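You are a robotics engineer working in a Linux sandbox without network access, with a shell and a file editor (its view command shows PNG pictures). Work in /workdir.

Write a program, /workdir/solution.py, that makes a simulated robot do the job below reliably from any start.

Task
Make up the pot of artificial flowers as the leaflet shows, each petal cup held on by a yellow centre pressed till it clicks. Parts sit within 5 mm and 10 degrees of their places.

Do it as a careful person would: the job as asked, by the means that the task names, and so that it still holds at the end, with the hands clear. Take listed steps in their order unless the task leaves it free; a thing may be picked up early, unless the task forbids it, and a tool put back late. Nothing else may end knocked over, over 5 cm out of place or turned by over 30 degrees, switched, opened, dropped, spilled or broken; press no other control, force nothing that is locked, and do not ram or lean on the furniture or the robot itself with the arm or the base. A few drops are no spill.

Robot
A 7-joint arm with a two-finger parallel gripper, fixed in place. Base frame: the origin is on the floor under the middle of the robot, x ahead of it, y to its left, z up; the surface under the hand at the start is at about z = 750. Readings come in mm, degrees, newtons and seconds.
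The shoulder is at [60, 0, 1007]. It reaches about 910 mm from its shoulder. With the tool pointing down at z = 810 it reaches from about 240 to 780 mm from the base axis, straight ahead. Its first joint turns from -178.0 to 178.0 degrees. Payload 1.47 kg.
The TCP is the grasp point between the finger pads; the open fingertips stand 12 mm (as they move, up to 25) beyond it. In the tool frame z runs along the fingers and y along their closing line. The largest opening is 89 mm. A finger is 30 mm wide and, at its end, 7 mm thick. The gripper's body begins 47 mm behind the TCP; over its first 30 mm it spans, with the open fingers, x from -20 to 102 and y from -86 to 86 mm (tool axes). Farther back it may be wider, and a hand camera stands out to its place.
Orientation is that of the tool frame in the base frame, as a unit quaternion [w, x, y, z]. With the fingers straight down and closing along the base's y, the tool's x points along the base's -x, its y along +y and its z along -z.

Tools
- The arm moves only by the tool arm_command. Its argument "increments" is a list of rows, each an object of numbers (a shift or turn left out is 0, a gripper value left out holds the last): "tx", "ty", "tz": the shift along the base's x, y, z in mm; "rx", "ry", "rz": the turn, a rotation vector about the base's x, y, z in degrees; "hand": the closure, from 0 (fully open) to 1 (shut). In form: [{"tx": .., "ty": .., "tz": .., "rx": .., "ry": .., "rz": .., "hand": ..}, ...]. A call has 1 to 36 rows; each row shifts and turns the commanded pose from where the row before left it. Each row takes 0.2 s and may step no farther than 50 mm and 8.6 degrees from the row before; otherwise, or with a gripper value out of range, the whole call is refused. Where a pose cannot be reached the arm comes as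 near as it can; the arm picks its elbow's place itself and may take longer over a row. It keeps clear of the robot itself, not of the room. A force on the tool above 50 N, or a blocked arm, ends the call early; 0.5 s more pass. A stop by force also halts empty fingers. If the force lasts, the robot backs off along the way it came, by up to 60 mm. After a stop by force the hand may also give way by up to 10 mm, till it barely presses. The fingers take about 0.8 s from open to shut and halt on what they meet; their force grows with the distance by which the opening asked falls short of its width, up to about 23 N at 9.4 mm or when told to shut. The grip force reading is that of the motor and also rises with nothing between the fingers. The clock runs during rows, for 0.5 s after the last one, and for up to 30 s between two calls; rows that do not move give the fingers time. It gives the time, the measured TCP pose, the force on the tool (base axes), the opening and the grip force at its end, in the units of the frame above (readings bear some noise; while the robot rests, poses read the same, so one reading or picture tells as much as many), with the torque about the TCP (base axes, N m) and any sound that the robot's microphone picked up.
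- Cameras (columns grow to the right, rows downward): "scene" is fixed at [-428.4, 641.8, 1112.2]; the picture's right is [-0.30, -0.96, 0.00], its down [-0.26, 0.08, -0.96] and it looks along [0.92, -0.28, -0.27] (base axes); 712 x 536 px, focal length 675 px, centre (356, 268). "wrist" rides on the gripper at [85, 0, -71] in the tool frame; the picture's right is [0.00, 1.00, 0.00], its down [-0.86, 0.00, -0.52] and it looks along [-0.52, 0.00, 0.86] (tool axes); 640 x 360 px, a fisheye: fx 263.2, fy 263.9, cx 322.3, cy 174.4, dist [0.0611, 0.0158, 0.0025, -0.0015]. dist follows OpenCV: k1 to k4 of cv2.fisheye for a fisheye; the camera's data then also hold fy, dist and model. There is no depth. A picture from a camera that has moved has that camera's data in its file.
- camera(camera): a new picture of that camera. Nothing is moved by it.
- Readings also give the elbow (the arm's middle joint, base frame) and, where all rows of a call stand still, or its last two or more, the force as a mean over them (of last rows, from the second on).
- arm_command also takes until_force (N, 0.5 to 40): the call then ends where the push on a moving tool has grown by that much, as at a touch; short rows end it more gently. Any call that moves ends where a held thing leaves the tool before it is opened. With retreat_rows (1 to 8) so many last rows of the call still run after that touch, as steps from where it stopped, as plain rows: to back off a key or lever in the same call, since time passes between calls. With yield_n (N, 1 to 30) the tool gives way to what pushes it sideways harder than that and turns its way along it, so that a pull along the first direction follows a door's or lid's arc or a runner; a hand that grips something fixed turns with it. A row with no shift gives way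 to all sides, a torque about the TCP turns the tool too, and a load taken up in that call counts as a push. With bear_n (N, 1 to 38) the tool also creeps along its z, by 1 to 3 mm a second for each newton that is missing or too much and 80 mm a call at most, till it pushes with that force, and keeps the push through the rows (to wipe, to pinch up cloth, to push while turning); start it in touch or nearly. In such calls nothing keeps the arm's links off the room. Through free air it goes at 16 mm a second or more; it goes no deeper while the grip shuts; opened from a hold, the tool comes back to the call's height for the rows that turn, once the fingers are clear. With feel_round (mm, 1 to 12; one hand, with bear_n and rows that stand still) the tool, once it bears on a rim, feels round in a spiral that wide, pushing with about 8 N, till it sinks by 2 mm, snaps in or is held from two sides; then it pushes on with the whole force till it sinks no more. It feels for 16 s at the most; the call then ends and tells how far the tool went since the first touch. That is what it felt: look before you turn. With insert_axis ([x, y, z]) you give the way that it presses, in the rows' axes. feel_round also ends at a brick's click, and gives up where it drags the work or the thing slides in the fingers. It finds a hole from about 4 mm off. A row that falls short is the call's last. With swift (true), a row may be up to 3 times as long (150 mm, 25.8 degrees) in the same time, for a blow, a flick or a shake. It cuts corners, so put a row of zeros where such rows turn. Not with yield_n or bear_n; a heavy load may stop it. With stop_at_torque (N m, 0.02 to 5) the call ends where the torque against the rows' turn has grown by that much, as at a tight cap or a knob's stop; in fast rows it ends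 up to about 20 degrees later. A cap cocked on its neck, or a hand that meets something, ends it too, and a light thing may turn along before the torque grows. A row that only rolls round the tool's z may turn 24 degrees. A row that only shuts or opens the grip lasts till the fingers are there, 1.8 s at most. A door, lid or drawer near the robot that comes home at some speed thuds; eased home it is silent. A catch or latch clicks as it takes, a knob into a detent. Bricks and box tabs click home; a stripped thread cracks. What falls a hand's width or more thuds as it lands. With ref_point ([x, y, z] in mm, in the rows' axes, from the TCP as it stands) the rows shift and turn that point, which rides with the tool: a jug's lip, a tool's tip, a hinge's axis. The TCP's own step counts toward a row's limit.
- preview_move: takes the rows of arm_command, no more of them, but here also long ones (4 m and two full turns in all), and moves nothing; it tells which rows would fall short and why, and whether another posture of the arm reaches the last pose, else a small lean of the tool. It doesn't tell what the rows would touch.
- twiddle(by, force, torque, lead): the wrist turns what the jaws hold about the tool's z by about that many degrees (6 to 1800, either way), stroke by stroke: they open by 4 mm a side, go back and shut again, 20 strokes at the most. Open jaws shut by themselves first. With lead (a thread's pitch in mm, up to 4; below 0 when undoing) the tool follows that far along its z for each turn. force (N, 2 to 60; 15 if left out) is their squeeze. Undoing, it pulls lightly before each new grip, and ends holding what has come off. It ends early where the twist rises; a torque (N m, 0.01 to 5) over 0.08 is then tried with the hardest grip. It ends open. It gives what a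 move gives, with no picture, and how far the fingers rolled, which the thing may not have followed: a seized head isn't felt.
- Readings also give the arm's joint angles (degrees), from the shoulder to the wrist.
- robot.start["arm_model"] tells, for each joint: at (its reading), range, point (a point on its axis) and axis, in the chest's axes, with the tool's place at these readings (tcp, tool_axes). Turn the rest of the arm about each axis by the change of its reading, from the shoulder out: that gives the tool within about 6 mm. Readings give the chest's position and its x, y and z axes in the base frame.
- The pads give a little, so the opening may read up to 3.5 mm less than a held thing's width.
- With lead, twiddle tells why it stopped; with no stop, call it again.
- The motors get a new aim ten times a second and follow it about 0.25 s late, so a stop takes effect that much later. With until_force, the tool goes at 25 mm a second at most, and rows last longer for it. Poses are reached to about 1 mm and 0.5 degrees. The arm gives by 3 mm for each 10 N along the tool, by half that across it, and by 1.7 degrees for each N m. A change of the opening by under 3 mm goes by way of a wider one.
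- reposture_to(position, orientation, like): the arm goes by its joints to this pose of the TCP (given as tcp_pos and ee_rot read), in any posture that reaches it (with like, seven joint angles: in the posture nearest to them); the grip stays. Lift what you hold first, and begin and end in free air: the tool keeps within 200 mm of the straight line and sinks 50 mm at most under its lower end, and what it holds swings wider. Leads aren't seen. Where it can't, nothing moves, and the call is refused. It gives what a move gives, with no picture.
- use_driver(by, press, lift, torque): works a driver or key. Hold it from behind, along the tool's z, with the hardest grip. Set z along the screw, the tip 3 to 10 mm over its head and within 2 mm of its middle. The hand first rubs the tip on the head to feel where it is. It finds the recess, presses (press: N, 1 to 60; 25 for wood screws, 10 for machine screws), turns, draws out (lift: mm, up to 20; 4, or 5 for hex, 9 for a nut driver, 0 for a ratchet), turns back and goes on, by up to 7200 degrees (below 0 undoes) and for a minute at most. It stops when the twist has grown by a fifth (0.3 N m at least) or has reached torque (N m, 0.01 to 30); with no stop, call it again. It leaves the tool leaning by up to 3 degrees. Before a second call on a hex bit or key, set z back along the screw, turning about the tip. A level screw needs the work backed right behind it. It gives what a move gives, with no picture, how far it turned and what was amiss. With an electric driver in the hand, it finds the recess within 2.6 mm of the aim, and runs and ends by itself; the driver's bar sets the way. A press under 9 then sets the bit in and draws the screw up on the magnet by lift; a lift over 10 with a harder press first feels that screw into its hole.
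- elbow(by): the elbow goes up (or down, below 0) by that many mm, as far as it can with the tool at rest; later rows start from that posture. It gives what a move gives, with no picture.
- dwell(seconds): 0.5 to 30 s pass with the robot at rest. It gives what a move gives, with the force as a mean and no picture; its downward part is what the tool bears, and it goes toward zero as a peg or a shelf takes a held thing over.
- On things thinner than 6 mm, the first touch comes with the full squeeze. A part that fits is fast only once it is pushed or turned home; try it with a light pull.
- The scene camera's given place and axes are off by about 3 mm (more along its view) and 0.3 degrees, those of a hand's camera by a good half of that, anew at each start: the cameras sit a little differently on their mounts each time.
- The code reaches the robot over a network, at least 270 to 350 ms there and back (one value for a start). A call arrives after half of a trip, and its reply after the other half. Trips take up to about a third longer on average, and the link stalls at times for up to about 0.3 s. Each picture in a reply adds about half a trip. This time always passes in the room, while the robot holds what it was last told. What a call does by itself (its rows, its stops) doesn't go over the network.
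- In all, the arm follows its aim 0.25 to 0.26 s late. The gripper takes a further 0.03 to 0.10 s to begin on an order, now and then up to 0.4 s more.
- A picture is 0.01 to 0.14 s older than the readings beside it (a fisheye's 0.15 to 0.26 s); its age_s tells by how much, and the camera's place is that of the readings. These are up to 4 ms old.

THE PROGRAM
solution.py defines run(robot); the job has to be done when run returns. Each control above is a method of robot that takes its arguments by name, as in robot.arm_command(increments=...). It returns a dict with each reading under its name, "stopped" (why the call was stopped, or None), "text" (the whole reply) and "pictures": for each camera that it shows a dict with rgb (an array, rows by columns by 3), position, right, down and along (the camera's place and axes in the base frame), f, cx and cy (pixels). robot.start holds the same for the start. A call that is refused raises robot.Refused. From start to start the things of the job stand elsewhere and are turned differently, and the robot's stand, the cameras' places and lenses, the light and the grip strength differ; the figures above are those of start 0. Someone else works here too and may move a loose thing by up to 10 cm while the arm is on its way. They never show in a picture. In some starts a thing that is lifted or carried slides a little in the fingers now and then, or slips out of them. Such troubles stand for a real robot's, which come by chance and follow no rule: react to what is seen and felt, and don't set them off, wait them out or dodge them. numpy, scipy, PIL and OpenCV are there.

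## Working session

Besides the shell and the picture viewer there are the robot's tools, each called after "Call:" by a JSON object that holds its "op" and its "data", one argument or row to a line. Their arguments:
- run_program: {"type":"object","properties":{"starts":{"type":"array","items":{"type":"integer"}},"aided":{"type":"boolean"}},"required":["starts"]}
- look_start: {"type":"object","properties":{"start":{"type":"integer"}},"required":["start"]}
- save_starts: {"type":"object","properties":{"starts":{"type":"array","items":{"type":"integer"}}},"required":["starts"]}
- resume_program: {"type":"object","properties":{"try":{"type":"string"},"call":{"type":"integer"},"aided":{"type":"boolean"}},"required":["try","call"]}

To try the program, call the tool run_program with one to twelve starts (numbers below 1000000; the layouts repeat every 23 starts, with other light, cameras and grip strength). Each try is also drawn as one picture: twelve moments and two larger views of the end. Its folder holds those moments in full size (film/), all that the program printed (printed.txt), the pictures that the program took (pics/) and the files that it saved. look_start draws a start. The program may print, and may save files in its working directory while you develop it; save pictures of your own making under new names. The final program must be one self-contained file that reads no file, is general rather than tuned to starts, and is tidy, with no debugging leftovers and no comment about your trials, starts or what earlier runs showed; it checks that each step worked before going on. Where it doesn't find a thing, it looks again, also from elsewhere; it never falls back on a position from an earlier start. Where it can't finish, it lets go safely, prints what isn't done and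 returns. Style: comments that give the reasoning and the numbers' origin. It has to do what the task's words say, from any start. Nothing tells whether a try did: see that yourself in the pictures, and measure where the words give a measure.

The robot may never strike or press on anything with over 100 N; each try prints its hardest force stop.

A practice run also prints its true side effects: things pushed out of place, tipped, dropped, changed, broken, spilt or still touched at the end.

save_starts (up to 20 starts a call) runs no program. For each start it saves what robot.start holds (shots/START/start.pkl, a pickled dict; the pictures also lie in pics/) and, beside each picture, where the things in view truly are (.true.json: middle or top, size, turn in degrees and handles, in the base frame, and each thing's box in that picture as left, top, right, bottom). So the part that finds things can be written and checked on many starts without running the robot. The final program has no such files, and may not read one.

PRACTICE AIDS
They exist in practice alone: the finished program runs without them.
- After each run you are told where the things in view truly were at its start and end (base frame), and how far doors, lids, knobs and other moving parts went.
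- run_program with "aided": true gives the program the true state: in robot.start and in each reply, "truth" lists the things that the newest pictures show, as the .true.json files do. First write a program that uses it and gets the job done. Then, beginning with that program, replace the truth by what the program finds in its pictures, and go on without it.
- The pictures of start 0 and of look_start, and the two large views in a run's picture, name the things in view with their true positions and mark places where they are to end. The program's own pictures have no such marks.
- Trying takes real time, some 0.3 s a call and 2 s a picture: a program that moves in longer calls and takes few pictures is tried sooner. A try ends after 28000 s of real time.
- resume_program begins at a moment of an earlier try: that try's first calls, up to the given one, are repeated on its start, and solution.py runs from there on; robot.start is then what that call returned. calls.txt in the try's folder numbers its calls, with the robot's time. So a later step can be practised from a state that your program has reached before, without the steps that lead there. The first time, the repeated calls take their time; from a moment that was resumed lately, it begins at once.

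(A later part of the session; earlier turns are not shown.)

```bash
cd /workdir; cat src/h_job.py
```

```text
# ---------------------------------------------------------------------------------------------------------- the job

COUNTS = {POT: 1, BLOCK: 1, HOLDER: 9, SPRIG: 4, STEM: 4, SPIKE: 1, CUP: 4, CENTRE: 4}
# The leaflet's steps: each kind, and the block's holes that its parts go into or stand over.
STEPS = [(BLOCK, Block.MIDDLE), (SPRIG, Block.CORNERS), (STEM, Block.SIDES), (CUP, Block.SIDES),
         (CENTRE, Block.SIDES), (SPIKE, Block.MIDDLE)]
ON_STEM = {CUP: STEM, CENTRE: CUP}              # what has to be there first


class Joint:
    """How a part goes home: its `way` from the first touch to its seat, how far `short` of that a stop may seem to be,
    how far off it may be and still `enter`, the `force` that tells a stop, the `step` of a row while it feels its way,
    and the `play` that frees the fingers."""

    def __init__(self, way, short, enter, force, step, play):
        self.way, self.short, self.enter, self.force, self.step, self.play = way, short, enter, force, step, play

    def misses(self):
        """Where to try, in the tool's x and y: on the spot, then round it, first along x. The camera is least sure
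        of that direction."""
        ring = [(0, 0), (0, 0), (1, 0), (-1, 0), (0, 1), (0, -1), (1.6, 1), (-1.6, -1), (1.6, -1), (-1.6, 1)]
        return np.array(ring) * self.enter


# Pocket 60.5 for a block of 58; holes of 7.9 for feet that taper to 2.6; sockets of 4.5 for pins that taper to 2.2. The
# depths are those at which the parts come to a stop.
JOINTS = {BLOCK: Joint(17.0, 4.0, 1.3, 7.0, 1.2, 8.0), SPRIG: Joint(31.0, 6.0, 2.3, 3.0, 1.5, 10.0),
          STEM: Joint(28.5, 6.0, 2.3, 3.0, 1.5, 12.0), SPIKE: Joint(26.5, 6.0, 2.3, 3.0, 1.5, 12.0),
          CUP: Joint(15.0, 8.0, 1.1, 2.5, 0.8, 10.0), CENTRE: Joint(9.5, None, 1.1, 3.0, 0.6, 6.0)}
# A 5.7 mm shaft in a 7.9 mm hole of that depth has 4 degrees of play, and its weight takes them up outward.
SAG = 4.0


class Job(Worker):
    """Makes up the pot. A place is a kind of part and a hole of the block."""

    def __init__(self, robot):
        super().__init__(robot)
        self.overview = []              # the first pictures of the table

    def part_at(self, kind, hole):
        return next((thing for thing in self.scene.all(kind) if thing.home == hole), None)

    # ---- getting to know the table

    def find_table(self):
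        """Finds the mat, the leaflet behind it and the things on it."""
        pictures = []
        for toward in (25, -15, 65, -55, 105):
            self.stand_over(toward)
            pictures.append(self.picture())
            mat = find_mat(pictures)
            if mat:
                break
        else:
            raise Missing("the mat with the parts is not to be seen")
        self.white = mat_colour(pictures, mat)
        self.scene = scene = Scene(mat)
        for picture in pictures:
            picture.classify(self.white)
        scene.find_leaflet(pictures)
        self.overview = pictures = pictures + self.survey()
        fit(mat, pictures, level_moves(3, 0.7))
        scene.find_leaflet(pictures)
        self.take_stock(pictures)

    def take_stock(self, pictures):
        """Looks in the pictures for every thing that is missing from what is known."""
        scene = self.scene
        known = list(scene.things)  #dev
        for kind, count in COUNTS.items():
            if kind is STEM and len(scene.all(STEM) + scene.all(SPIKE)) < COUNTS[STEM] + COUNTS[SPIKE]:
                scene.find_standing(pictures)
            if len(scene.all(kind)) < count:
                scene.find(kind, pictures, count - len(scene.all(kind)))
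        log("stock", *[thing for thing in scene.things if thing not in known])  #dev

    def calibrate(self):
        """Finds how the camera sits on its mount: seen with the hand turned and leaned in different ways, the block's
        holes have to come out at the same places. Then all else is placed anew in the first pictures."""
        scene, block = self.scene, self.need(BLOCK)[0]
        top, away = block.pose.along(BLOCK.height), bearing(block.middle)
        pictures = [self.look(top, distance, slant, [away + side], away + yaw) for distance, slant, side, yaw in
                    ((300, 20, 0, 0), (150, 15, 0, 0), (150, 20, 90, 90), (150, 35, 0, 0), (150, 20, -90, -90),
                     (150, 25, 90, -60))]
        mouths = np.array([BLOCK.hole(key).p for key in Block.CORNERS + Block.SIDES])
        seen = []
        for picture in pictures:
            alone = Thing(BLOCK, block.pose)
            if fit(alone, [picture], np.r_[shifts(3), turns(1.5)], slacks=(4.0, 2.0, 1.2, 1.0), pull=0.001) > 0.6:
                seen.append((picture, picture.project(alone.pose.to_world(mouths))))
        if len(seen) < len(pictures) - 1:
            raise Lost(block, "the stem block is not where it was taken to be")

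        def unpack(guess):
            return (self.mount * Pose(guess[:3], turn(guess[3:6])),
                    flat_pose(block.pose.p + guess[6:9], block.pose.yaw + guess[9]))

        def errors(guess):
            mount, pose = unpack(guess)
            off = [picture.pixels((picture.tool * mount).to_local(pose.to_world(mouths))) - pixels
                   for picture, pixels in seen]
            # Pixels are good to about 0.3; the mount to 2 mm and 0.2 degrees, by the robot's description.
            return np.r_[np.ravel(off) / 0.3, guess[:3] / 2, guess[3:6] / 0.2]
        result = least_squares(lambda guess: errors(guess - 10), np.full(10, 10.0), diff_step=0.003, loss="soft_l1")
        log("calibrate", len(seen), result.x - 10, "rms", np.sqrt(np.mean(result.fun ** 2)), block)  #dev
        if np.mean(result.fun ** 2) > 4:
            raise Lost(block, "the stem block has moved between the pictures")
        self.mount, block.pose = unpack(result.x - 10)
        for picture in self.overview:
            picture.camera = picture.tool * self.mount
        for thing in scene.things:
            if thing is not block:
                scene.fit_resting(thing, nearest(self.overview, thing.middle, 4), 0.7)
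        self.take_stock(self.overview)

    def need(self, kind):
        """The loose things of a kind; if none is known, they are looked for anew, from other places each time."""
        for spread, shift in ((70, 0), (30, 70), (-40, -70)):
            if not self.scene.loose(kind):
                self.take_stock(self.survey(spread, shift))
        if not self.scene.loose(kind):
            raise Missing(f"no {kind.name} is to be found")
        return self.scene.loose(kind)

    def search(self, thing):
        """Looks for a thing that has gone, first round where it was and then all over the table; the mat may have slid,
        too. A part that was put into the pot and shows nowhere else is taken to be there after all."""
        scene, kind = self.scene, thing.kind
        if thing.home is None:
            scene.things.remove(thing)
        spot = np.r_[thing.middle[:2], MAT_Z]
        # A long part may have stayed upright on the pot; from 380 mm the fingers pass over it.
        pictures = [self.look(spot, 380 if kind.long else 300, 22, [bearing(spot) + side]) for side in (0, 120, -120)]
        others = list(scene.things)
        scene.find(kind, pictures, 1)
        if scene.things == others and kind.long:
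            pictures += [self.look(spot + UP * 80, 340, 40, [bearing(spot) + side]) for side in (-70, 180, 70)]
            scene.find_leaning(kind, pictures, spot)
        if scene.things == others:
            pictures += self.survey(50)
            mat = Thing(MAT, scene.mat.pose)
            if fit(mat, pictures, level_moves(6, 1.5)) > match(scene.mat, pictures) + 0.15:
                change = mat.pose * scene.mat.pose.inverse()
                for each in scene.things + [scene.mat]:
                    each.pose = change * each.pose
            if kind in (STEM, SPIKE):
                scene.find_standing(pictures)
            if scene.things == others:
                scene.find(kind, pictures, 1)
        log("search", *[thing for thing in scene.things if thing not in others])  #dev
        if thing.home and scene.things != others:
            scene.things.remove(thing)
        scene.ghosts.append(Thing(kind, thing.pose))
        self.take_stock(pictures)

    # ---- the places

    def seat(self, kind, hole):
        """The pose of a part that is home in a place."""
        if kind is BLOCK:
            return self.need(POT)[0].pose * Pose(UP * Pot.POCKET_FLOOR)
        if kind in ON_STEM:
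            return self.part_at(STEM, hole).pose * Pose(UP * (CUP_SEAT if kind is CUP else CENTRE_SEAT))
        return self.scene.all(BLOCK)[0].pose * BLOCK.hole(hole) * Pose(-UP * JOINTS[kind].way)

    def carriers(self, kind, hole):
        """What the fingers come close to by design: the pot round the block, the flower under a cup or a centre."""
        if kind is BLOCK:
            return self.scene.all(POT)
        return [self.part_at(below, hole) for below in (STEM, CUP) if kind in ON_STEM]

    def move_pot(self, change):
        for thing in self.scene.things:
            if thing.kind is POT or thing.home is not None:
                thing.pose = change * thing.pose

    def track_pot(self, picture, gain=0.08):
        """Fits the pot, or the block's empty holes once that is in; False if they do not show. The pot seldom moves, so
        what is known stands unless the picture suits another pose better by `gain`."""
        seen = Thing(POT, self.scene.all(POT)[0].pose)
        block = self.part_at(BLOCK, (0, 0))
        if block:
            keys = [key for key in Block.CORNERS + Block.SIDES + Block.MIDDLE
                    if not any(self.part_at(kind, key) for kind in (SPRIG, STEM, SPIKE))
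                    and picture.shows(block.pose.to_world(BLOCK.hole(key).p))]
            if not keys:
                return False
            seen = Thing(Holes(keys), block.pose)
        known, before = seen.pose, match(seen, [picture])
        score = fit(seen, [picture], level_moves(1.5, 1.0))
        log("track", seen, seen.pose.p - known.p, wrap(seen.pose.yaw - known.yaw), before, len(keys) if block else 0)  #dev
        if score > max(before + gain, 0.5):
            self.move_pot(seen.pose * known.inverse())
        return score > 0.4

    def find_pot(self):
        """Looks down at the pot between the flowers; where it has been moved, finds it by its rim."""
        def look_down(distance):
            pot = self.scene.all(POT)[0]
            return self.look(pot.middle, distance, 8, pot.pose.yaw + np.arange(45, 360, 90.0))

        if self.track_pot(look_down(290)):
            return
        pot, table = self.scene.all(POT)[0], Scene(self.scene.mat)
        table.leaflet = self.scene.leaflet
        pictures = [self.look(pot.middle, 320, 15, [bearing(pot.middle) + side]) for side in (90, -90)]
        tries = [table.explain(POT, place, pictures) for place in table.signs(POT, pictures)[:6] + [pot.middle]]
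        found = max(filter(None, tries), key=lambda thing: thing.score, default=None)
        log("find pot", found)  #dev
        if not found or found.score < (0.25 if length(found.middle - pot.middle) < 5 else 0.35):
            raise Setback("the pot is not to be seen")
        yaw = pot.pose.yaw + wrap(found.pose.yaw - pot.pose.yaw, POT.symmetry)
        self.move_pot(flat_pose(found.pose.p, yaw) * pot.pose.inverse())
        self.track_pot(look_down(270), 0.0)

    def track_stem(self, hole, pictures):
        """Fits a stem, which leans loosely in its hole, and moves its cup along with it; False if it does not show."""
        stem, cup = self.part_at(STEM, hole), self.part_at(CUP, hole)
        seen = Thing(FLOWER if cup else STEM, stem.pose, sunk=85.0)
        moves = np.r_[turns(2.0, stem.pose.R.T[:2]), shifts(0.5 if len(pictures) > 1 else 0.05, stem.pose.z)]
        fit(seen, pictures, moves, stem.pose.along(stem.sunk / 2), (6.0, 3.0, 1.5, 1.0), contrast=0.8 if cup else 0.4)
        log("stem", seen, "tip moved", seen.pose.along(126) - stem.pose.along(126), [match(seen, [p]) for p in pictures])  #dev
        if max(match(seen, [picture]) for picture in pictures) < (0.2 if cup else 0.4):
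            return False
        stem.pose = seen.pose
        if cup:
            cup.pose = self.seat(CUP, hole)
        return True

    # ---- one part

    def fetch(self, kind, hole):
        """Picks up the loose part that is easiest to take to the place. One that cannot be taken there as it lies is
        first carried to a free spot; one that cannot be grasped at all is nudged, or else given room."""
        seats, carriers = [(0.0, self.seat(kind, hole))], self.carriers(kind, hole)
        inserting = {hold: self.placing(kind, hold.pose, hold.width + 8, seats, carriers)[0] for hold in HOLDS[kind]}
        least = min(hold.cost + cost for hold, cost in inserting.items())
        if least == np.inf:
            raise Setback("the hand cannot get to its place")
        thing = None
        for attempt in range(6):
            plans = [(min(self.picking(each, HOLDS[kind], inserting.get)[0] - least,
                          7 + self.picking(each, SHIFTING_HOLDS[kind])[0]), each) for each in self.need(kind)]
            inspected, thing = thing, min(plans, key=lambda plan: plan[0])[1]
            if thing is not inspected:
                self.inspect(thing)
            cost, direct = self.picking(thing, HOLDS[kind], inserting.get)
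            log("fetch", thing, "cost", cost, least, [plan[0] for plan in plans])  #dev
            if cost > least + 8:
                shift_cost, shift, spots = self.shifting(thing)
                log("shift", shift_cost, len(spots))  #dev
                if min(shift_cost, cost - least) > 22:
                    if attempt == 3 or not self.nudge(thing):
                        self.make_way(thing)
                    continue
                if shift_cost + least + 1 < cost:
                    self.grasp(thing, *shift[1:])
                    self.put_down(spots)
                    continue
            self.grasp(thing, *direct[1:])
            return self.measure_clearly()
        raise Setback(f"the {kind.name} cannot be grasped where it is")

    def sight(self, kind, hole, tool):
        """Pictures of the stem that a held part is to go on; once the part is over it, it hides the pin. From over the
        pot's middle a bare head shows against the plain mat."""
        seat = self.seat(kind, hole)
        if kind is CUP:
            return [self.look(seat.p, 150, 18, [bearing(seat.z) + side]) for side in (130, -130)]
        return [self.look(seat.p, 150, 25, bearing(tool.R[:, 0]) + np.array([80, -80]))]

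    def approach(self, kind, hole):
        """Brings the held part over its place and sights that anew. Returns the tool's pose for the part at home."""
        for last in (False, True):
            seat = self.seat(kind, hole)
            _, best = self.placing(kind, self.in_hand, self.hold.width + 8, [(0.0, seat)],
                                   [self.held, *self.carriers(kind, hole)])
            if best is None:
                raise Setback(f"the {kind.name} cannot be put in as it is held")
            tool = best[1]
            pictures = self.sight(kind, hole, tool) if kind in ON_STEM else []
            if kind is BLOCK:
                self.track_pot(self.look(self.scene.all(POT)[0].middle, 200, 5, [bearing(tool.R[:, 0])]), 0.0)
            self.travel(tool.moved(seat.z * (JOINTS[kind].way + (30 if kind in ON_STEM else 22))))
            pictures.append(self.picture())
            if not kind.long:
                self.measure_held(pictures[-1])
                held = self.in_hand.to_world(kind.balls[:, :3])
                pictures = [picture.without([(picture.tool.to_world(held), 6)]) for picture in pictures]
            if self.track_stem(hole, pictures) if kind in ON_STEM else self.track_pot(pictures[-1]) or last:
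                return self.aligned(kind, tool, self.in_hand, self.seat(kind, hole))
            if not last:
                self.find_pot()
        raise Lost(self.part_at(ON_STEM[kind], hole), f"the {ON_STEM[kind].name} is not in its place")

    def push(self, kind, tool, seat):
        """Sets the held part over its place and pushes it in by feel. True if it came home: a centre clicks, the
        others come to a stop at their full depth."""
        arm, joint = self.arm, JOINTS[kind]
        over = tool.moved(seat.z * (joint.way + 3))
        if arm.feel(over, 4, joint.force):
            arm.settle(over, self.in_hand.p, seat.z, joint.enter / 3)
            arm.feel(tool.moved(-seat.z * 6), joint.step, joint.force)
        foot = seat.to_local(arm.pose.to_world(self.in_hand.p))
        log("push", kind.name, "foot", frame(seat.z, arm.pose.R[:, 0]).T @ seat.R @ foot, "force", arm.pose.R.T @ arm.force, bool(arm.stopped), [l for l in arm.text.split("\n") if "heard" in l])  #dev
        if "snap" in arm.text if kind is CENTRE else arm.stopped and foot[2] < joint.short:
            return True
        arm.feel(arm.aim.moved(seat.z * max(joint.way + 8 - foot[2], 1)), 4, 10)
        return False

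    def insert(self, kind, hole):
        """Takes the held part to its place and tries until it is home. A miss may mean that it has slid."""
        joint, thing = JOINTS[kind], self.held
        for number, miss in enumerate(joint.misses()):
            if number % 3 == 1 and kind.long:
                self.measure_clearly()
            tool, seat = self.approach(kind, hole), self.seat(kind, hole)
            if self.caught_by_pin():
                self.measure_clearly()
            elif self.push(kind, tool.moved(frame(seat.z, tool.R[:, 0])[:, :2] @ miss), seat):
                self.release(joint.play)
                thing.home, thing.pose = hole, seat
                if kind.long:
                    thing.sunk, pivot = joint.way, seat.along(joint.way / 2)
                    axes = turn(unit(np.cross(UP, seat.z)) * SAG * (kind is STEM)) @ seat.R
                    thing.pose = Pose(pivot - axes[:, 2] * joint.way / 2, axes)
                return
        raise Setback(f"the {kind.name} does not go in")

    def shows_home(self, thing, picture):
        if thing.kind is BLOCK:
            return self.track_pot(picture, 0.0)
        if thing.kind is CUP:
            return self.track_stem(thing.home, [picture])
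        rod = self.part_at(STEM, thing.home) if thing.kind is CENTRE else thing
        seen = Thing(thing.kind, thing.pose, sunk=thing.sunk + 40 * (thing.kind in (STEM, SPIKE)))
        fit(seen, [picture], turns(2.0, thing.pose.R.T[:2]), rod.pose.along(rod.sunk / 2))
        log("check", seen, seen.middle - thing.middle)  #dev
        return seen.score > 0.35

    def check(self, thing):
        """Looks whether a part stands in its place now that the fingers are off it; in doubt, from two more sides."""
        if self.shows_home(thing, self.picture()):
            return
        for side in bearing(thing.pose.z) + np.array([130, -130]):
            if self.shows_home(thing, self.look(thing.middle, 170, 22, [side])):
                return
        raise Lost(thing, f"the {thing.kind.name} did not stay in its place")

    def recover(self, setback):
        """Empties the hand after a setback, and finds again what has gone."""
        arm, lost = self.arm, [setback.thing] if isinstance(setback, Lost) else []
        if self.held and not arm.holding:
            self.held.pose = arm.pose * self.in_hand
            lost, self.held = lost + [self.held], None
        try:
            if self.held:
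                self.put_down()
        except Lost as gone:
            lost.append(gone.thing)
        for thing in lost:
            self.search(thing)

    def ready_for(self, kind, hole):
        """Whether a place is empty, and what it rests on is there."""
        under = self.part_at(ON_STEM[kind], hole) if kind in ON_STEM else kind is BLOCK or self.part_at(BLOCK, (0, 0))
        return bool(under) and not self.part_at(kind, hole)

    def fill(self, kind, hole):
        """Gets a part into a place."""
        log("==", kind.name, hole)  #dev
        if self.ready_for(kind, hole):
            self.fetch(kind, hole)
            self.insert(kind, hole)
            self.check(self.part_at(kind, hole))
            self.arm.wary = False

    # ---- the whole

    def persist(self, step, *arguments):
        """Does a step, with a few fresh starts after setbacks; the last round only clears up. True if it was done."""
        setback = None
        for left in range(9, -1, -1):
            try:
                self.recover(setback)
                if left:
                    step(*arguments)
                return left > 0
            except Missing as why:
                print(f"Left out: {why}.")
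                break
            except Setback as why:
                print(f"Setback: {why}.")
                setback = why
        return False

    def stand_clear(self):
        """Ends with the hand empty and high over the table. What found no free spot is set down where it hangs."""
        if self.arm.holding:
            self.arm.feel(self.arm.aim.moved(UP * (TABLE_Z - self.arm.aim.p[2])), 4, 2)
            self.release(10)
        self.stand_over(bearing(self.arm.pose.p))

    def empty_places(self):
        places = [(kind, hole) for kind, holes in STEPS for hole in holes]
        return [place for place in places if not (self.scene and self.part_at(*place))]

    def make_up(self):
        """Always works on the first of the leaflet's steps that is not complete, so that a part which has come out
        again goes back before the next one is taken. The places of a step take turns; after two each, it ends."""
        tried = []
        ready = self.persist(self.find_table) and self.persist(self.need, POT) and self.persist(self.calibrate)
        while ready and (empty := self.empty_places()):
            place = min((place for place in empty if place[0] is empty[0][0]), key=tried.count)
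            if tried.count(place) == 2:
                break
            tried.append(place)
            self.persist(self.fill, *place)
        try:
            self.stand_clear()
        except Setback as why:
            print(f"The hand could not be raised: {why}.")


def run(robot):
    job = Job(robot)
    job.make_up()
    empty = job.empty_places()
    for kind, hole in empty:
        print(f"Not done: the {kind.name} " + ("in the pot." if kind is BLOCK else f"at hole {hole} of the block."))
    if not empty:
        print("The pot of flowers is made up.")
```

```bash
cd /workdir; cat src/g_worker.py
```

```text
# ---------------------------------------------------------------------------------------------------------- handling

class Hold:
    """A way to hold a part. The pads pinch it `height` above its foot, where it is `width` wide; that point lies
    `across` from the pads' middle line and `depth` from their tips. The foot points `slant` degrees off the fingers'
    direction, toward the camera. The fingers come and go `play` wider than the part, and have got it if they shut to
    within `leeway` of its width."""

    def __init__(self, height, width, slant, across, depth, play, cost, leeway):
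        self.height, self.width, self.play, self.cost, self.leeway = height, width, play, cost, leeway
        self.pinch = np.array([across, 0, tip_reach(width) - depth])
        foot = np.array([sin(slant), 0, cos(slant)])
        self.pose = Pose(self.pinch + foot * height, frame(-foot, np.array([cos(slant), 0, -sin(slant)])))
        self.name = (height, int(slant), across, depth, play)  #dev


def holds(height, width, slants, acrosses, depth, cost=0.0, leeway=4.0):
    """Holds at one height. The first slant and offset are the best liked, and ample play is better than little."""
    return [Hold(height, width, slant, across, depth, play, cost + 0.3 * i + 0.4 * j + 0.8 * k, leeway)
            for i, slant in enumerate(slants) for j, across in enumerate(acrosses) for k, play in enumerate((14, 8, 5))]


# To be put in, a part is held near its top, so that the fingers stay above what is in the pot already, and with its
# foot in the camera's view. The steep slants serve for stems and spikes that lie. A centre is pinched with a corner of
# the pads: their whole width would wedge in the cup's rim as they open. If it reads any thinner than it is, it has been
# caught by its rounded top.
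HOLDS = {
    BLOCK: holds(28, 58, (0,), (0, 10, -10), 6),
    SPRIG: holds(96, 12, (45, 55, 35, 60), (9,), 6),
    STEM: holds(110, 14, (0, 15, -15), (0,), 12) + holds(110, 14, (50, 60, 40), (-12,), 4, 1.0),
    SPIKE: holds(155, 15, (0, 15, -15), (0,), 9) + holds(150, 15, (45, 38, 47), (-12,), 4, 1.0),
    CUP: holds(17, 48, (0,), (0,), 10) + holds(17, 48, (0, -10, -20), (0,), 7, 0.7),
    CENTRE: holds(18, 12.3, (-24, -30), (-9,), 4, leeway=0.7) + holds(18, 12.3, (24,), (9,), 4, 1.5, leeway=0.7)
    + holds(20, 12.3, (-15,), (-8,), 3.5, 1.5, leeway=0.7) + holds(20, 12.3, (15,), (8,), 3.5, 3.0, leeway=0.7)}
# What lies on its side is taken at a slant and tipped up; past 40 degrees toward it, the camera would meet the mat.
UPENDING_HOLDS = {CENTRE: holds(20, 12.3, (35, 28, 40), (-11.5,), 4), BLOCK: holds(24, 58, (-55, 35, -63, 28), (0,), 6)}
# Holds that serve only to carry a part to a free spot, from where it can be taken as above.
ACROSS_SPRIG = np.array([77, 95, 60, 110, 45, 130])
SHIFTING_HOLDS = {
    BLOCK: UPENDING_HOLDS[BLOCK] + holds(26, 58, (20, -20), (0,), 10) + holds(10, 58, (125, -145), (0,), 6)
    + holds(17, 58, (90, -90, 70, -70, 110, -110), (0,), 0) + holds(6, 58, (180,), (0,), 6),
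    SPRIG: [hold for side in (1, -1) for hold in
            holds(96, 12, side * ACROSS_SPRIG[:-1], (side * 10,), 5)
            + holds(36, 6, side * ACROSS_SPRIG, (side * -11,), 4)
            + holds(26, 6, side * ACROSS_SPRIG, (side * -10, 0), 4, 0.3)
            + holds(26, 6, side * ACROSS_SPRIG, (side * 10,), 4, 4.0)
            + holds(9, 6, side * ACROSS_SPRIG, (10, -10), 4, 1.5)],
    STEM: holds(110, 14, (88, -88), (0, 10, -10), 5) + holds(65, 6, (88, -88), (0,), 2)
    + holds(25, 6, (88, -88), (0,), 2, 1.0),
    SPIKE: holds(140, 15, (88, -88), (0, 10, -10), 5) + holds(95, 6, (88, -88), (0,), 2, 1.0),
    CUP: holds(17, 48, (0, 15, -15, 30, -30, 45, -45), (0,), 10) + holds(14, 48, (125, 118), (-10,), 4)
    + holds(14, 48, (-145,), (10,), 4, 0.5),
    CENTRE: UPENDING_HOLDS[CENTRE] + holds(18, 12.3, (0, 15, -15, 30, -30), (0,), 6)
    + holds(12, 12.3, (90, -90), (0, 10, -10), 4.5, 1.0) + holds(12, 12.3, (60, -120, -145, -155), (-11.5,), 4, 1.5)
    + holds(7, 12.3, (180, -160), (-8,), 4)}
# The tilts at which a part may be let go, and those at which it then comes to rest. A cup's weight is low, so that it
# rolls back onto its base from its side; a centre that stands on its head is left to topple.
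LETTING_GO = {BLOCK: {0: 0, 90: 90}, SPRIG: {78: 78}, STEM: {88: 88}, SPIKE: {88: 88}, CUP: {0: 0, 88: 0},
              CENTRE: {0: 0, 90: 90, 125: 90}}


def tightness(gap, ample):
    """The cost of a gap: nothing if it is ample, and infinite under 1 mm."""
    return np.inf if gap < 1 else 5 * ramp(gap, ample, 1) ** 2


def way_out(pose):
    """A standing part comes and goes along itself, a lying one straight up."""
    return pose.z if pose.z[2] > 0.7 else UP


def set_on_mat(kind, spot, axes):
    """The pose of a part with these axes that touches the mat, its middle over the spot."""
    pose = Pose(spot - axes[:, 2] * kind.height / 2, axes)
    return pose.moved(UP * (MAT_Z - (pose.to_world(kind.balls[:, :3])[:, 2] - kind.balls[:, 3]).min()))


def tools_round(kind, pose, held, step):
    """The tool's poses with a part at `pose`, rolled round the part's axis; `held` is the part in the tool frame. The
    fingers point downward by 20 degrees at the least."""
    if kind.round:
        pose = Pose(pose.p, frame(pose.z, UP if abs(pose.z[2]) < 0.995 else EAST))
    rolls, tool = pose.R @ turn(UP * np.arange(0, 360, step if kind.round else kind.symmetry)[:, None]), held.inverse()
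    return [Pose(pose.p + axes @ tool.p, axes @ tool.R) for axes in rolls if axes[2] @ tool.z < -sin(20)]


class Worker:
    """Looks at things, picks them up and puts them down, clear of all else."""

    def __init__(self, robot):
        self.robot, self.arm = robot, Arm(robot)
        camera = robot.start["pictures"]["wrist"]
        self.mount = self.arm.pose.inverse() * Pose(camera["position"],
                                                    np.array([camera[axis] for axis in ("right", "down", "along")]).T)
        self.white = np.array([1.0, 1.0, 0.92])         # indoor light, until the mat has been seen
        self.scene = None
        self.held = self.hold = self.in_hand = None     # the thing, how it was taken, its pose in the tool frame
        self.failures = []                              # tool poses at which a move or a grasp went wrong

    # ---- moving

    def gap(self, room, tool):
        gap = room.hand_gap(tool, self.arm.opening)
        return min(gap, room.part_gap(self.held.kind, tool * self.in_hand)) if self.held else gap

    def cheapest(self, options, penalty, away=None):
        """The best of (cost, tool pose, ...) options, with reach, earlier failures and `penalty(option)` added:
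        (cost, option). The pose has to be in reach also when it is shifted by `away(option)`."""
        best, options = (np.inf, None), sorted(options, key=lambda option: option[0])
        while options and options[0][0] < best[0]:
            some, options = options[:60], options[60:]
            tools = [option[1] for option in some] + [option[1].moved(away(option)) for option in some if away]
            strains = self.arm.reach.solve(tools)[1] + [self.failure_cost(tool) for tool in tools]
            costs = [option[0] for option in some] + strains.reshape(-1, len(some)).max(0)
            for number in np.argsort(costs):
                if costs[number] >= best[0]:
                    break
                best = min(best, (costs[number] + penalty(some[number]), some[number]), key=lambda b: b[0])
        return best

    def failure_cost(self, tool):
        """What went wrong once may be chance, so it is not ruled out; but other ways are tried first."""
        return 4.0 * sum(length(tool.p - old.p) < 25 and np.sum(tool.R * old.R) > 1 + 2 * cos(25)
                         for old in self.failures)

    def detour(self, tool):
        """A small cost for leaning the tool and for turning it far from how it stands."""
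        cosines = np.clip([-tool.z[2], (np.sum(tool.R * self.arm.aim.R) - 1) / 2], -1, 1)
        return np.degrees(np.arccos(cosines)) @ [1 / 70, 1 / 250]

    def clear_route(self, goal, ample):
        """Sets of joint angles that lead to the goal, with an `ample` gap to all things, or near the ends nearly as
        much as they have. Ways grow from both ends until they meet: first straight up, then by random steps."""
        arm, room, ends = self.arm, Room(self.scene, [self.held]), (self.arm.aim, goal)
        gaps = [self.gap(room, end) - 2 for end in ends]

        def clear(start, end):
            return all(self.gap(room, pose) >= min([ample] + [gap for at, gap in zip(ends, gaps)
                                                              if length(pose.p - at.p) < 130])
                       for pose in arm.reach.sweep(start, end, 12, 5, eased=False)[::-1])

        joints = arm.reach.solve(ends)[0]
        joints[0, 6] = arm.joints[6] + wrap(joints[0, 6] - arm.joints[6])
        if length(arm.reach.forward(joints[:1])[0][0] - arm.aim.p) > 3:
            return None
        if clear(*joints):
            return list(joints)
        ways = [[([each], end)] for each, end in zip(joints, ends)]
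        for number in range(200):
            grown, others = ways[number % 2], ways[1 - number % 2]
            if number < 20:
                way, pose = grown[0]
                pose = pose.moved(UP * (max(end.p[2] for end in ends) + 30 * (number // 2) - pose.p[2]))
            else:
                way, pose = grown[RANDOM.integers(len(grown))]
                pose = pose.moved(RANDOM.normal(0, 45, 3) + UP * 40 - heading(bearing(pose.p)) * 15)
            (via,), (strain,) = arm.reach.solve([pose])
            if strain < np.inf and len(way) < 4 and clear(way[-1], via):
                grown.append((way + [via], pose))
                for other, _ in others[:-4:-1]:
                    if clear(via, other[-1]):
                        return (way + [via] + other[::-1])[::-1 if number % 2 else 1]
        return None

    def travel(self, goal):
        """Goes to a pose by a clear route; where the arm falls short or meets something, once more from high above."""
        arm = self.arm
        arm.raise_elbow()
        for _ in range(2):
            route = self.clear_route(goal, 14) or self.clear_route(goal, 6)
            if route and arm.follow([pose for start, end in zip(route, route[1:]) if np.abs(end - start).max() > 0.2
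                                     for pose in arm.reach.sweep(start, end, 45, 8.0)] + [goal]):
                if length(arm.pose.p - goal.p) > 2.5:
                    arm.aim = arm.pose
                    if length(arm.pose.p - goal.p) < 15:
                        arm.straight(goal)
                if length(arm.pose.p - goal.p) < 4 and length(turn_vector(arm.pose.R @ goal.R.T)) < 2:
                    return
            log("travel: reposture", bool(route), goal.p, arm.pose.p, arm.joints)  #dev
            self.failures.append(goal)
            self.stand_over(bearing(goal.p))
        raise Setback("there is no clear way there")

    def stand_over(self, toward):
        """Rises above all that is on the table (the leaflet ends at z = 1020) and takes the plain posture, looking down
        on the table at that bearing."""
        arm = self.arm
        arm.aim = arm.pose
        height = 1110 + (self.held.kind.height if self.held else 0) / 2
        if arm.pose.p[2] < height:
            arm.straight(arm.aim.moved(UP * min(height - arm.pose.p[2], 100)), 40)
            level = arm.pose.p[:2] * np.clip(length(arm.pose.p[:2]), 380, 620) / length(arm.pose.p[:2])
            arm.straight(Pose([*level, height], arm.aim.R), 40)
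        arm.swing_to(Pose(heading(toward) * 510 + UP * height, tool_axes(heading(toward - 90) * 24, toward)))

    # ---- looking

    def picture(self):
        """A picture from where the arm rests. The camera's place is reckoned from the tool's, which the rows steer."""
        data = self.robot.camera(camera="wrist")["pictures"]["wrist"]
        return Picture(data, self.arm.pose, self.arm.opening, self.white, self.mount)

    def look(self, target, distance, slant, sides, yaw=None):
        """A picture of a point from about that distance and slant, from one of the bearings `sides`. The point shows
        above the fingers; with a short part in them, above that too, and with a long one, beside it."""
        beside = bool(self.held) and self.held.kind.long
        aim = turn([18 * beside, 0, 0]) @ turn([0, CAMERA_PITCH - (22 if self.held else 8), 0])
        options = []
        for farther, steeper, aside in [(0, 0, 0), (0, 0, 25), (0, 0, -25), (0, 12, 0), (50, 0, 0), (60, 15, 40),
                                        (60, 15, -40), (120, 0, 0), (170, 0, 0), (130, slant, 0)]:
            for side in sides:
                out = leaning(max(slant - steeper, 0), side + aside)
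                for facing in np.arange(0, 360, 30.0):
                    axes = frame(-out, heading(facing)) @ aim
                    tool = Pose(target + out * (distance + farther) - axes @ CAMERA_AT, axes)
                    cost = farther / 40 + steeper / 12 + abs(aside) / 35 + self.detour(tool)
                    options.append((cost + (0 if yaw is None else abs(wrap(facing - yaw)) / 20), tool))
        room = Room(self.scene, [self.held])
        _, best = self.cheapest(options, lambda option: tightness(self.gap(room, option[1]) - 9, 10))
        if best is None:
            raise Setback("there is no clear place to look from")
        self.travel(best[1])
        return self.picture()

    def survey(self, spread=0.0, shift=0.0):
        """Eight pictures from 330 mm over the mat, in two rows; they overlap so that several show each place."""
        mat, pictures = self.scene.mat.pose, []
        spots = [(-140, y) for y in (300, 100, -100, -300)] + [(50, y) for y in (-300, -100, 100, 300)]
        if mat.to_local(self.arm.pose.p)[1] < 0:
            spots = [(x, -y) for x, y in spots]
        for x, y in spots:
            options = []
            for lean in (24, 16, 8, 32, 0):
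                for inward in (0, 0.15, 0.3, 0.5):
                    axes = tool_axes(heading(mat.yaw - 90) * lean, mat.yaw)
                    at = mat.to_world(np.array([x + np.sign(x) * spread, y + shift, 0]) * (1 - inward) + UP * 330)
                    options.append((abs(lean - 24) / 16 + inward * 5, Pose(at - axes @ CAMERA_AT, axes)))
            room = Room(self.scene, [self.held])
            _, best = self.cheapest(options, lambda option: tightness(self.gap(room, option[1]) - 9, 10))
            if best:
                self.travel(best[1])
                pictures.append(self.picture())
        return pictures

    def inspect(self, thing):
        """Fits a loose thing anew in close pictures from two sides, since older ones may show it where it no longer is.
        A long part that lies is seen from its flanks, a short one from over its ends, a cup from over its opening.
        Where it turns out to rest otherwise than was thought, the pictures are taken again."""
< truncated lines 251-340 >
...          cost = tightness(room.part_gap(kind, pose.moved(UP * 12)) - 4, 12)
                    if cost < np.inf:
                        again = UPENDING_HOLDS[kind] if rest == 90 else HOLDS[kind]
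                        cost += self.picking(Thing(kind, after), again, without=thing)[0]
                    # A short part is laid on its side only where the hand cannot stand it up.
                    seats.append((cost + 8 * (tilt > 0 and not kind.long), pose))
        seats = sorted((seat for seat in seats if seat[0] < np.inf), key=lambda seat: seat[0])
        return [seat for tilt in LETTING_GO[kind]
                for seat in [seat for seat in seats if abs(angle(seat[1].z, UP) - tilt) < 1][:16]]

    @staticmethod
    def aligned(kind, tool, in_hand, pose):
        """The tool pose nearest to `tool` that has the part at `pose`, but for a turn that changes nothing."""
        now = tool * in_hand
        turned = swing(now.z, pose.z)
        if not kind.round:
            turned = turn(-pose.z * wrap(bearing(turned @ now.R[:, 0] @ pose.R), kind.symmetry)) @ turned
        return Pose(pose.p - turned @ tool.R @ in_hand.p, turned @ tool.R)

    # ---- taking and leaving

    def grasp(self, thing, tool, hold):
        """Takes a thing, lifts it clear and measures it in the fingers. A last picture from 45 mm off shows whether it
        is still there; that view may be a poor one, so in doubt it is inspected once more."""
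        arm, kind = self.arm, thing.kind
        arm.grip(hold.width + hold.play)
        self.travel(tool.moved(-tool.z * 45))
        picture, planned = self.picture(), thing.middle
        log("pregrasp", thing, "scores", [match(thing, [p]) for p in thing.views + [picture]])  #dev
        in_doubt = not self.shows(thing, [picture])
        if in_doubt:
            self.inspect(thing)
        else:
            self.scene.fit_resting(thing, thing.views + [picture], 0.5)
        if length(thing.middle - planned) > 6:
            raise Setback(f"the {kind.name} has moved")
        if in_doubt:
            self.travel(tool.moved(-tool.z * 45))
        tool = self.aligned(kind, tool, hold.pose, thing.pose)
        stops = [arm.aim] + [tool.moved(-tool.z * far) for far in (35, 8, 0)]
        way = [pose for a, b, step in zip(stops, stops[1:], (5, 5, 2)) for pose in leg(a, b, step, 2.0, eased=False)]
        back = tool.moved(-tool.z * 45)
        self.failures.append(tool)
        if arm.follow(way, until_force=3):
            arm.settle(tool, hold.pinch, 0 * UP, 0.7 if kind is CENTRE else 1.2)
        elif length(arm.pose.p - tool.p) > 2:
            log("met", hold.name, arm.pose.R.T @ (arm.pose.p - tool.p), arm.pose.R.T @ arm.force)  #dev
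            arm.straight(back)
            raise Setback(f"a finger met something on its way to the {kind.name}")
        arm.grip(0)
        log("grasp", hold.name, "width", arm.opening, "force", arm.force, "err", arm.pose.p - tool.p)  #dev
        if abs(arm.opening - hold.width) > hold.leeway:
            arm.grip(hold.width + hold.play)
            arm.straight(back)
            raise Setback(f"the fingers missed the {kind.name}")
        self.failures.pop()
        self.held, self.hold, arm.holding = thing, hold, True
        # Shutting centres the part between the pads and lines it up with them.
        seen = arm.pose.inverse() * thing.pose
        axes = swing(seen.z, seen.z * [1, 0, 1]) @ seen.R
        self.in_hand = Pose(seen.along(hold.height) * [1, 0, 1] - axes[:, 2] * hold.height, axes)
        self.lift()

    def lift(self):
        """Draws the held part out of its holder, or lifts it free the way that clears its neighbours best."""
        arm, thing = self.arm, self.held
        way = thing.pose.z * (thing.sunk + 14)
        if not thing.sunk:
            room, fars = Room(self.scene, [thing]), np.array([12, 25, 40, 60, 85, 115])
            ways = [UP, *leaning(40, np.arange(0, 360, 45.0))] + ([thing.pose.z] if thing.tilt < 75 else [])
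            gaps = np.array([[min(self.gap(room, arm.aim.moved(way * far)), 6) for far in fars] for way in ways])
            best = np.argmax(gaps @ [3, 3, 3, 1, 1, 1] / 12 - 1.2 * np.sign(np.arange(len(ways))))
            way = ways[best] * fars[1:][np.argmax(gaps[best, 1:] > min(gaps[best, 1:].max() - 1, 4))]
        thing.sunk = 0.0
        if not arm.feel(arm.aim.moved(way), 4, 8):
            raise Setback(f"the {thing.kind.name} is caught")

    def caught_by_pin(self):
        """Fingers that have shut by 5 mm more on a stem have let its head through. They are then on its pin, which
        takes a slide of 15 to 24 mm. True if that has newly happened."""
        if self.held.kind is not STEM or self.arm.opening > self.hold.width - 5:
            return False
        log("by the pin", self.arm.opening)  #dev
        self.hold, self.in_hand = copy.copy(self.hold), self.in_hand * Pose(-UP * 19)
        self.hold.width = self.arm.opening
        return True

    def measure_held(self, picture):
        """Fits the held part in a picture: first as it was, then as if it had slid. False if it does not show well. The
        camera lies in the plane between the pads, so of a shift in that plane it sees only the part across its view;
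        a larger one is taken to have gone downward."""
        self.caught_by_pin()
        tool, kind, pinch = picture.tool, self.held.kind, picture.tool.to_world(self.hold.pinch)
        y, pose, long = tool.R[:, 1], tool * self.in_hand, kind.long
        small = np.r_[shifts(0.8, unit(np.cross(y, pinch - picture.camera.p))), shifts(0.7, y),
                      turns(1.5 if long else 0.5, y), turns(1.0 if long else 0.5, np.cross(y, pose.z))]
        if not kind.round:
            small = np.r_[small, turns(1.5, pose.z)]
        tries = [Thing(Foot(kind) if long else kind, pose) for _ in range(2)]
        fit(tries[0], [picture], small, pinch, (3.0, 2.0, 1.0), contrast=0.6)
        fit(tries[1], [picture], np.r_[small, shifts(4, unit(UP - y * y[2])), turns(6, y)], pinch, (8.0, 4.0, 2.0, 1.0),
            contrast=0.6)
        best = tries[1] if tries[1].score > tries[0].score + 0.05 else tries[0]
        now = tool.inverse() * best.pose
        shows = match(Thing(Foot(kind, alone=True), best.pose), [picture], 0.6) if long else best.score
        log("held", best, "foot", now.p - self.in_hand.p, "turn", angle(now.z, self.in_hand.z), [t.score for t in tries], "shows", shows)  #dev
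        if shows > 0.3:
            self.in_hand = now
        return shows > 0.3

    def measure_clearly(self):
        """Measures the held part; a long one with nothing but the mat or the table behind its foot."""
        arm, kind, room = self.arm, self.held.kind, Room(self.scene, [self.held])

        def clutter(tool):
            foot = tool.to_world(self.in_hand.p)
            sight = unit(foot - tool.to_world(CAMERA_AT))
            if sight[2] > -0.3:
                return np.inf
            line = foot + sight * np.linspace(0, (TABLE_Z - foot[2]) / sight[2], 20)[:, None]
            edge = abs(self.scene.beyond_mat(line[-1]))
            return tightness(min(room.tree.query(line)[0].min(), edge, self.scene.before_leaflet(line[-1])) - 10, 10)

        if (not kind.long or clutter(arm.pose) < 1) and self.measure_held(self.picture()):
            return
        for nearest_spot in (25, 90):
            options = []
            for shift in level_grid(Pose(0 * UP), *2 * [np.arange(-200, 201, 25.0)]).reshape(-1, 3):
                for up in (0, 40, 90):
                    if length(shift) >= nearest_spot:
                        options.append(((length(shift) + up) / 60, arm.aim.moved(shift + UP * up)))
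            _, best = self.cheapest(options, lambda option: clutter(option[1])
                                    + tightness(self.gap(room, option[1]) - 9, 10))
            if best:
                self.travel(best[1])
            if self.measure_held(self.picture()):
                return
        arm.wary = True
        raise Setback(f"the {kind.name} does not show in the fingers")

    def release(self, play):
        """Opens by `play`, and draws the fingers off along the part and back."""
        arm, thing = self.arm, self.held
        thing.pose = arm.pose * self.in_hand
        self.held, arm.holding = None, False
        arm.grip(arm.opening + play)
        away = unit(way_out(thing.pose) - arm.aim.z)
        arm.feel(arm.aim.moved(away * 16), 4, 3)
        arm.straight(arm.aim.moved(away * 29))

    def put_down(self, seats=None):
        """Sets the held part down by feel on a free spot of the mat. Where the hand cannot lay it flat, it is let go
        with one end on the mat, as nearly flat as may be. One that may stick out anywhere is felt down from its whole
        length above."""
        arm, thing, kind = self.arm, self.held, self.held.kind
        seats = seats or self.free_seats(thing)
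        leaned = [(cost + 2 + off / 10, set_on_mat(kind, seat.along(kind.height / 2), swing(seat.z, way) @ seat.R))
                  for cost, seat in seats for off in (22, 45)
                  for way in [leaning(abs(angle(seat.z, UP) - off), bearing(seat.z if seat.z[2] < 0.7 else seat.p))]]
        hanging = [(cost + 20, set_on_mat(kind, seat.p, tool_axes(0 * UP, bearing(seat.p)) @ self.in_hand.R))
                   for cost, seat in seats]
        rise, seats = 24 + kind.height * arm.wary, seats + leaned + hanging
        _, best = self.placing(kind, self.in_hand, self.hold.width + 8, seats, [thing], max(rise, 55))
        if best is None:
            raise Setback(f"there is no free spot for the {kind.name}")
        _, tool, seat = best
        if arm.wary:
            self.stand_over(bearing(arm.pose.p))
        self.travel(tool.moved(UP * rise))
        if arm.feel(tool.moved(UP * 7), 4, 2):
            arm.feel(tool.moved(-UP * 8), 1.2, 1.5)
        log("put down", kind.name, seat.p, angle(seat.z, UP), "at", (arm.pose.p - tool.p), bool(arm.stopped))  #dev
        self.release(8)
        thing.pose = seat
        self.inspect(thing)

    def shifting(self, thing):
        """The best way to carry a part to a free spot: its cost, the (cost, tool, hold) of the grasp, and the spots."""
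        kind, spots = thing.kind, self.free_seats(thing)
        cost, grasp = self.picking(thing, SHIFTING_HOLDS[kind] + HOLDS[kind],
                                   lambda hold: self.placing(kind, hold.pose, hold.width + 8, spots, [thing])[0])
        return cost, grasp, spots

    def make_way(self, thing):
        """Carries off the loose part that is most in the way of the hand as it reaches for a thing."""
        def cost(part, without=None):
            return self.picking(part, SHIFTING_HOLDS[part.kind] + HOLDS[part.kind], without=without)[0]

        near = [part for kind in HOLDS for part in self.scene.loose(kind)
                if part is not thing and length(part.middle - thing.middle) < 200]
        other = min(near, key=lambda part: cost(thing, part) + cost(part), default=None)
        log("make way", other, cost(thing, other), cost(thing))  #dev
        if cost(thing, other) < cost(thing) - 2:
            self.inspect(other)
            _, grasp, spots = self.shifting(other)
            if grasp:
                self.grasp(other, *grasp[1:])
                return self.put_down(spots)
        raise Setback(f"the {thing.kind.name} cannot be grasped where it is")

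    def pushes(self, thing):
        """Level pushes of 30 mm that would bring a part to where it can be grasped: (cost, point, direction). A long
        part swings like a rod on a table, round a point that is the farther off, the nearer its middle it is pushed."""
        kind, pose, room = thing.kind, thing.pose, Room(self.scene, [thing])
        for way in heading(bearing(pose.z) + (np.array([90, -90]) if kind.long else np.arange(0, 360, 45))):
            for off in (-0.35, -0.2, -0.07, 0.07, 0.2, 0.35) if kind.long else (0,):
                point, after = pose.along(kind.height * (0.5 + off)), pose.moved(way * 30)
                if off:
                    pivot = pose.along(kind.height * (0.5 - 0.1 / off))
                    turned = swing((point - pivot) * [1, 1, 0], (point + way * 30 - pivot) * [1, 1, 0])
                    after = Pose(pivot + turned @ (pose.p - pivot), turned @ pose.R)
                if room.part_gap(kind, after) > min(room.part_gap(kind, pose), 0) - 3:
                    cost = self.picking(Thing(kind, after), SHIFTING_HOLDS[kind] + HOLDS[kind], without=thing)[0]
                    yield min(cost, 15), point, way

    def nudge(self, thing):
        """Pushes a part that no grasp gets at with the shut fingertips, 3 mm over the ground. False if they cannot get
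        at it either."""
        arm, room, others, options = self.arm, Room(self.scene), Room(self.scene, [thing]), []
        leans = [0 * UP] + [heading(toward) * lean for lean in (20, 40, 58) for toward in range(0, 360, 45)]
        for cost, point, way in self.pushes(thing):
            for axes in [tool_axes(lean, bearing(way) + yaw) for lean in leans for yaw in (90, -90, 0, 180)]:
                for off in range(12, 62, 6):
                    tips = np.r_[(point - way * off)[:2], self.scene.ground(point) + 3 + np.abs(axes[2, :2]) @ [16, 7]]
                    tool = Pose(tips - axes[:, 2] * tip_reach(0), axes)
                    options.append((cost + off / 8 + self.detour(tool), tool, way * (off + 18)))

        def penalty(option):
            _, tool, stroke = option
            gap = Room.FAR
            for where, shift in [(room, -tool.z * far) for far in (0, 15, 30, 50)] \
                    + [(others, stroke * share) for share in (0.33, 0.67, 1)]:
                gap = min(gap, where.hand_gap(tool.moved(shift), 0)) if gap >= 1 else gap
            return tightness(gap, 5)
        _, best = self.cheapest(options, penalty, lambda option: -option[1].z * 50)
        if best is None:
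            return False
        _, tool, stroke = best
        way, most = unit(stroke), length(stroke)
        # Leaves and petals are met well before the part's axis, and the 30 mm count from there.
        touch = next((far for far in np.arange(0, most, 2) if room.hand_gap(tool.moved(way * far), 0) < 0), most)
        log("nudge", best[0], touch, most, thing.pose.to_local(tool.along(25)), way, angle(tool.z, -UP), room.hand_gap(tool, 0))  #dev
        arm.grip(0)
        self.travel(tool.moved(-tool.z * 45))
        self.failures.append(tool)
        if arm.feel(tool, 4, 3):
            arm.feel(tool.moved(way * min(touch + 30, most)), 2, 2)
            log("nudged", length(arm.pose.p - tool.p), bool(arm.stopped), arm.force)  #dev
            thing.pose = thing.pose.moved(way * 15 * (not arm.stopped))
            arm.straight(arm.aim.moved(-way * 4))
        arm.straight(arm.aim.moved(-tool.z * 45))
        self.inspect(thing)
        return True
```

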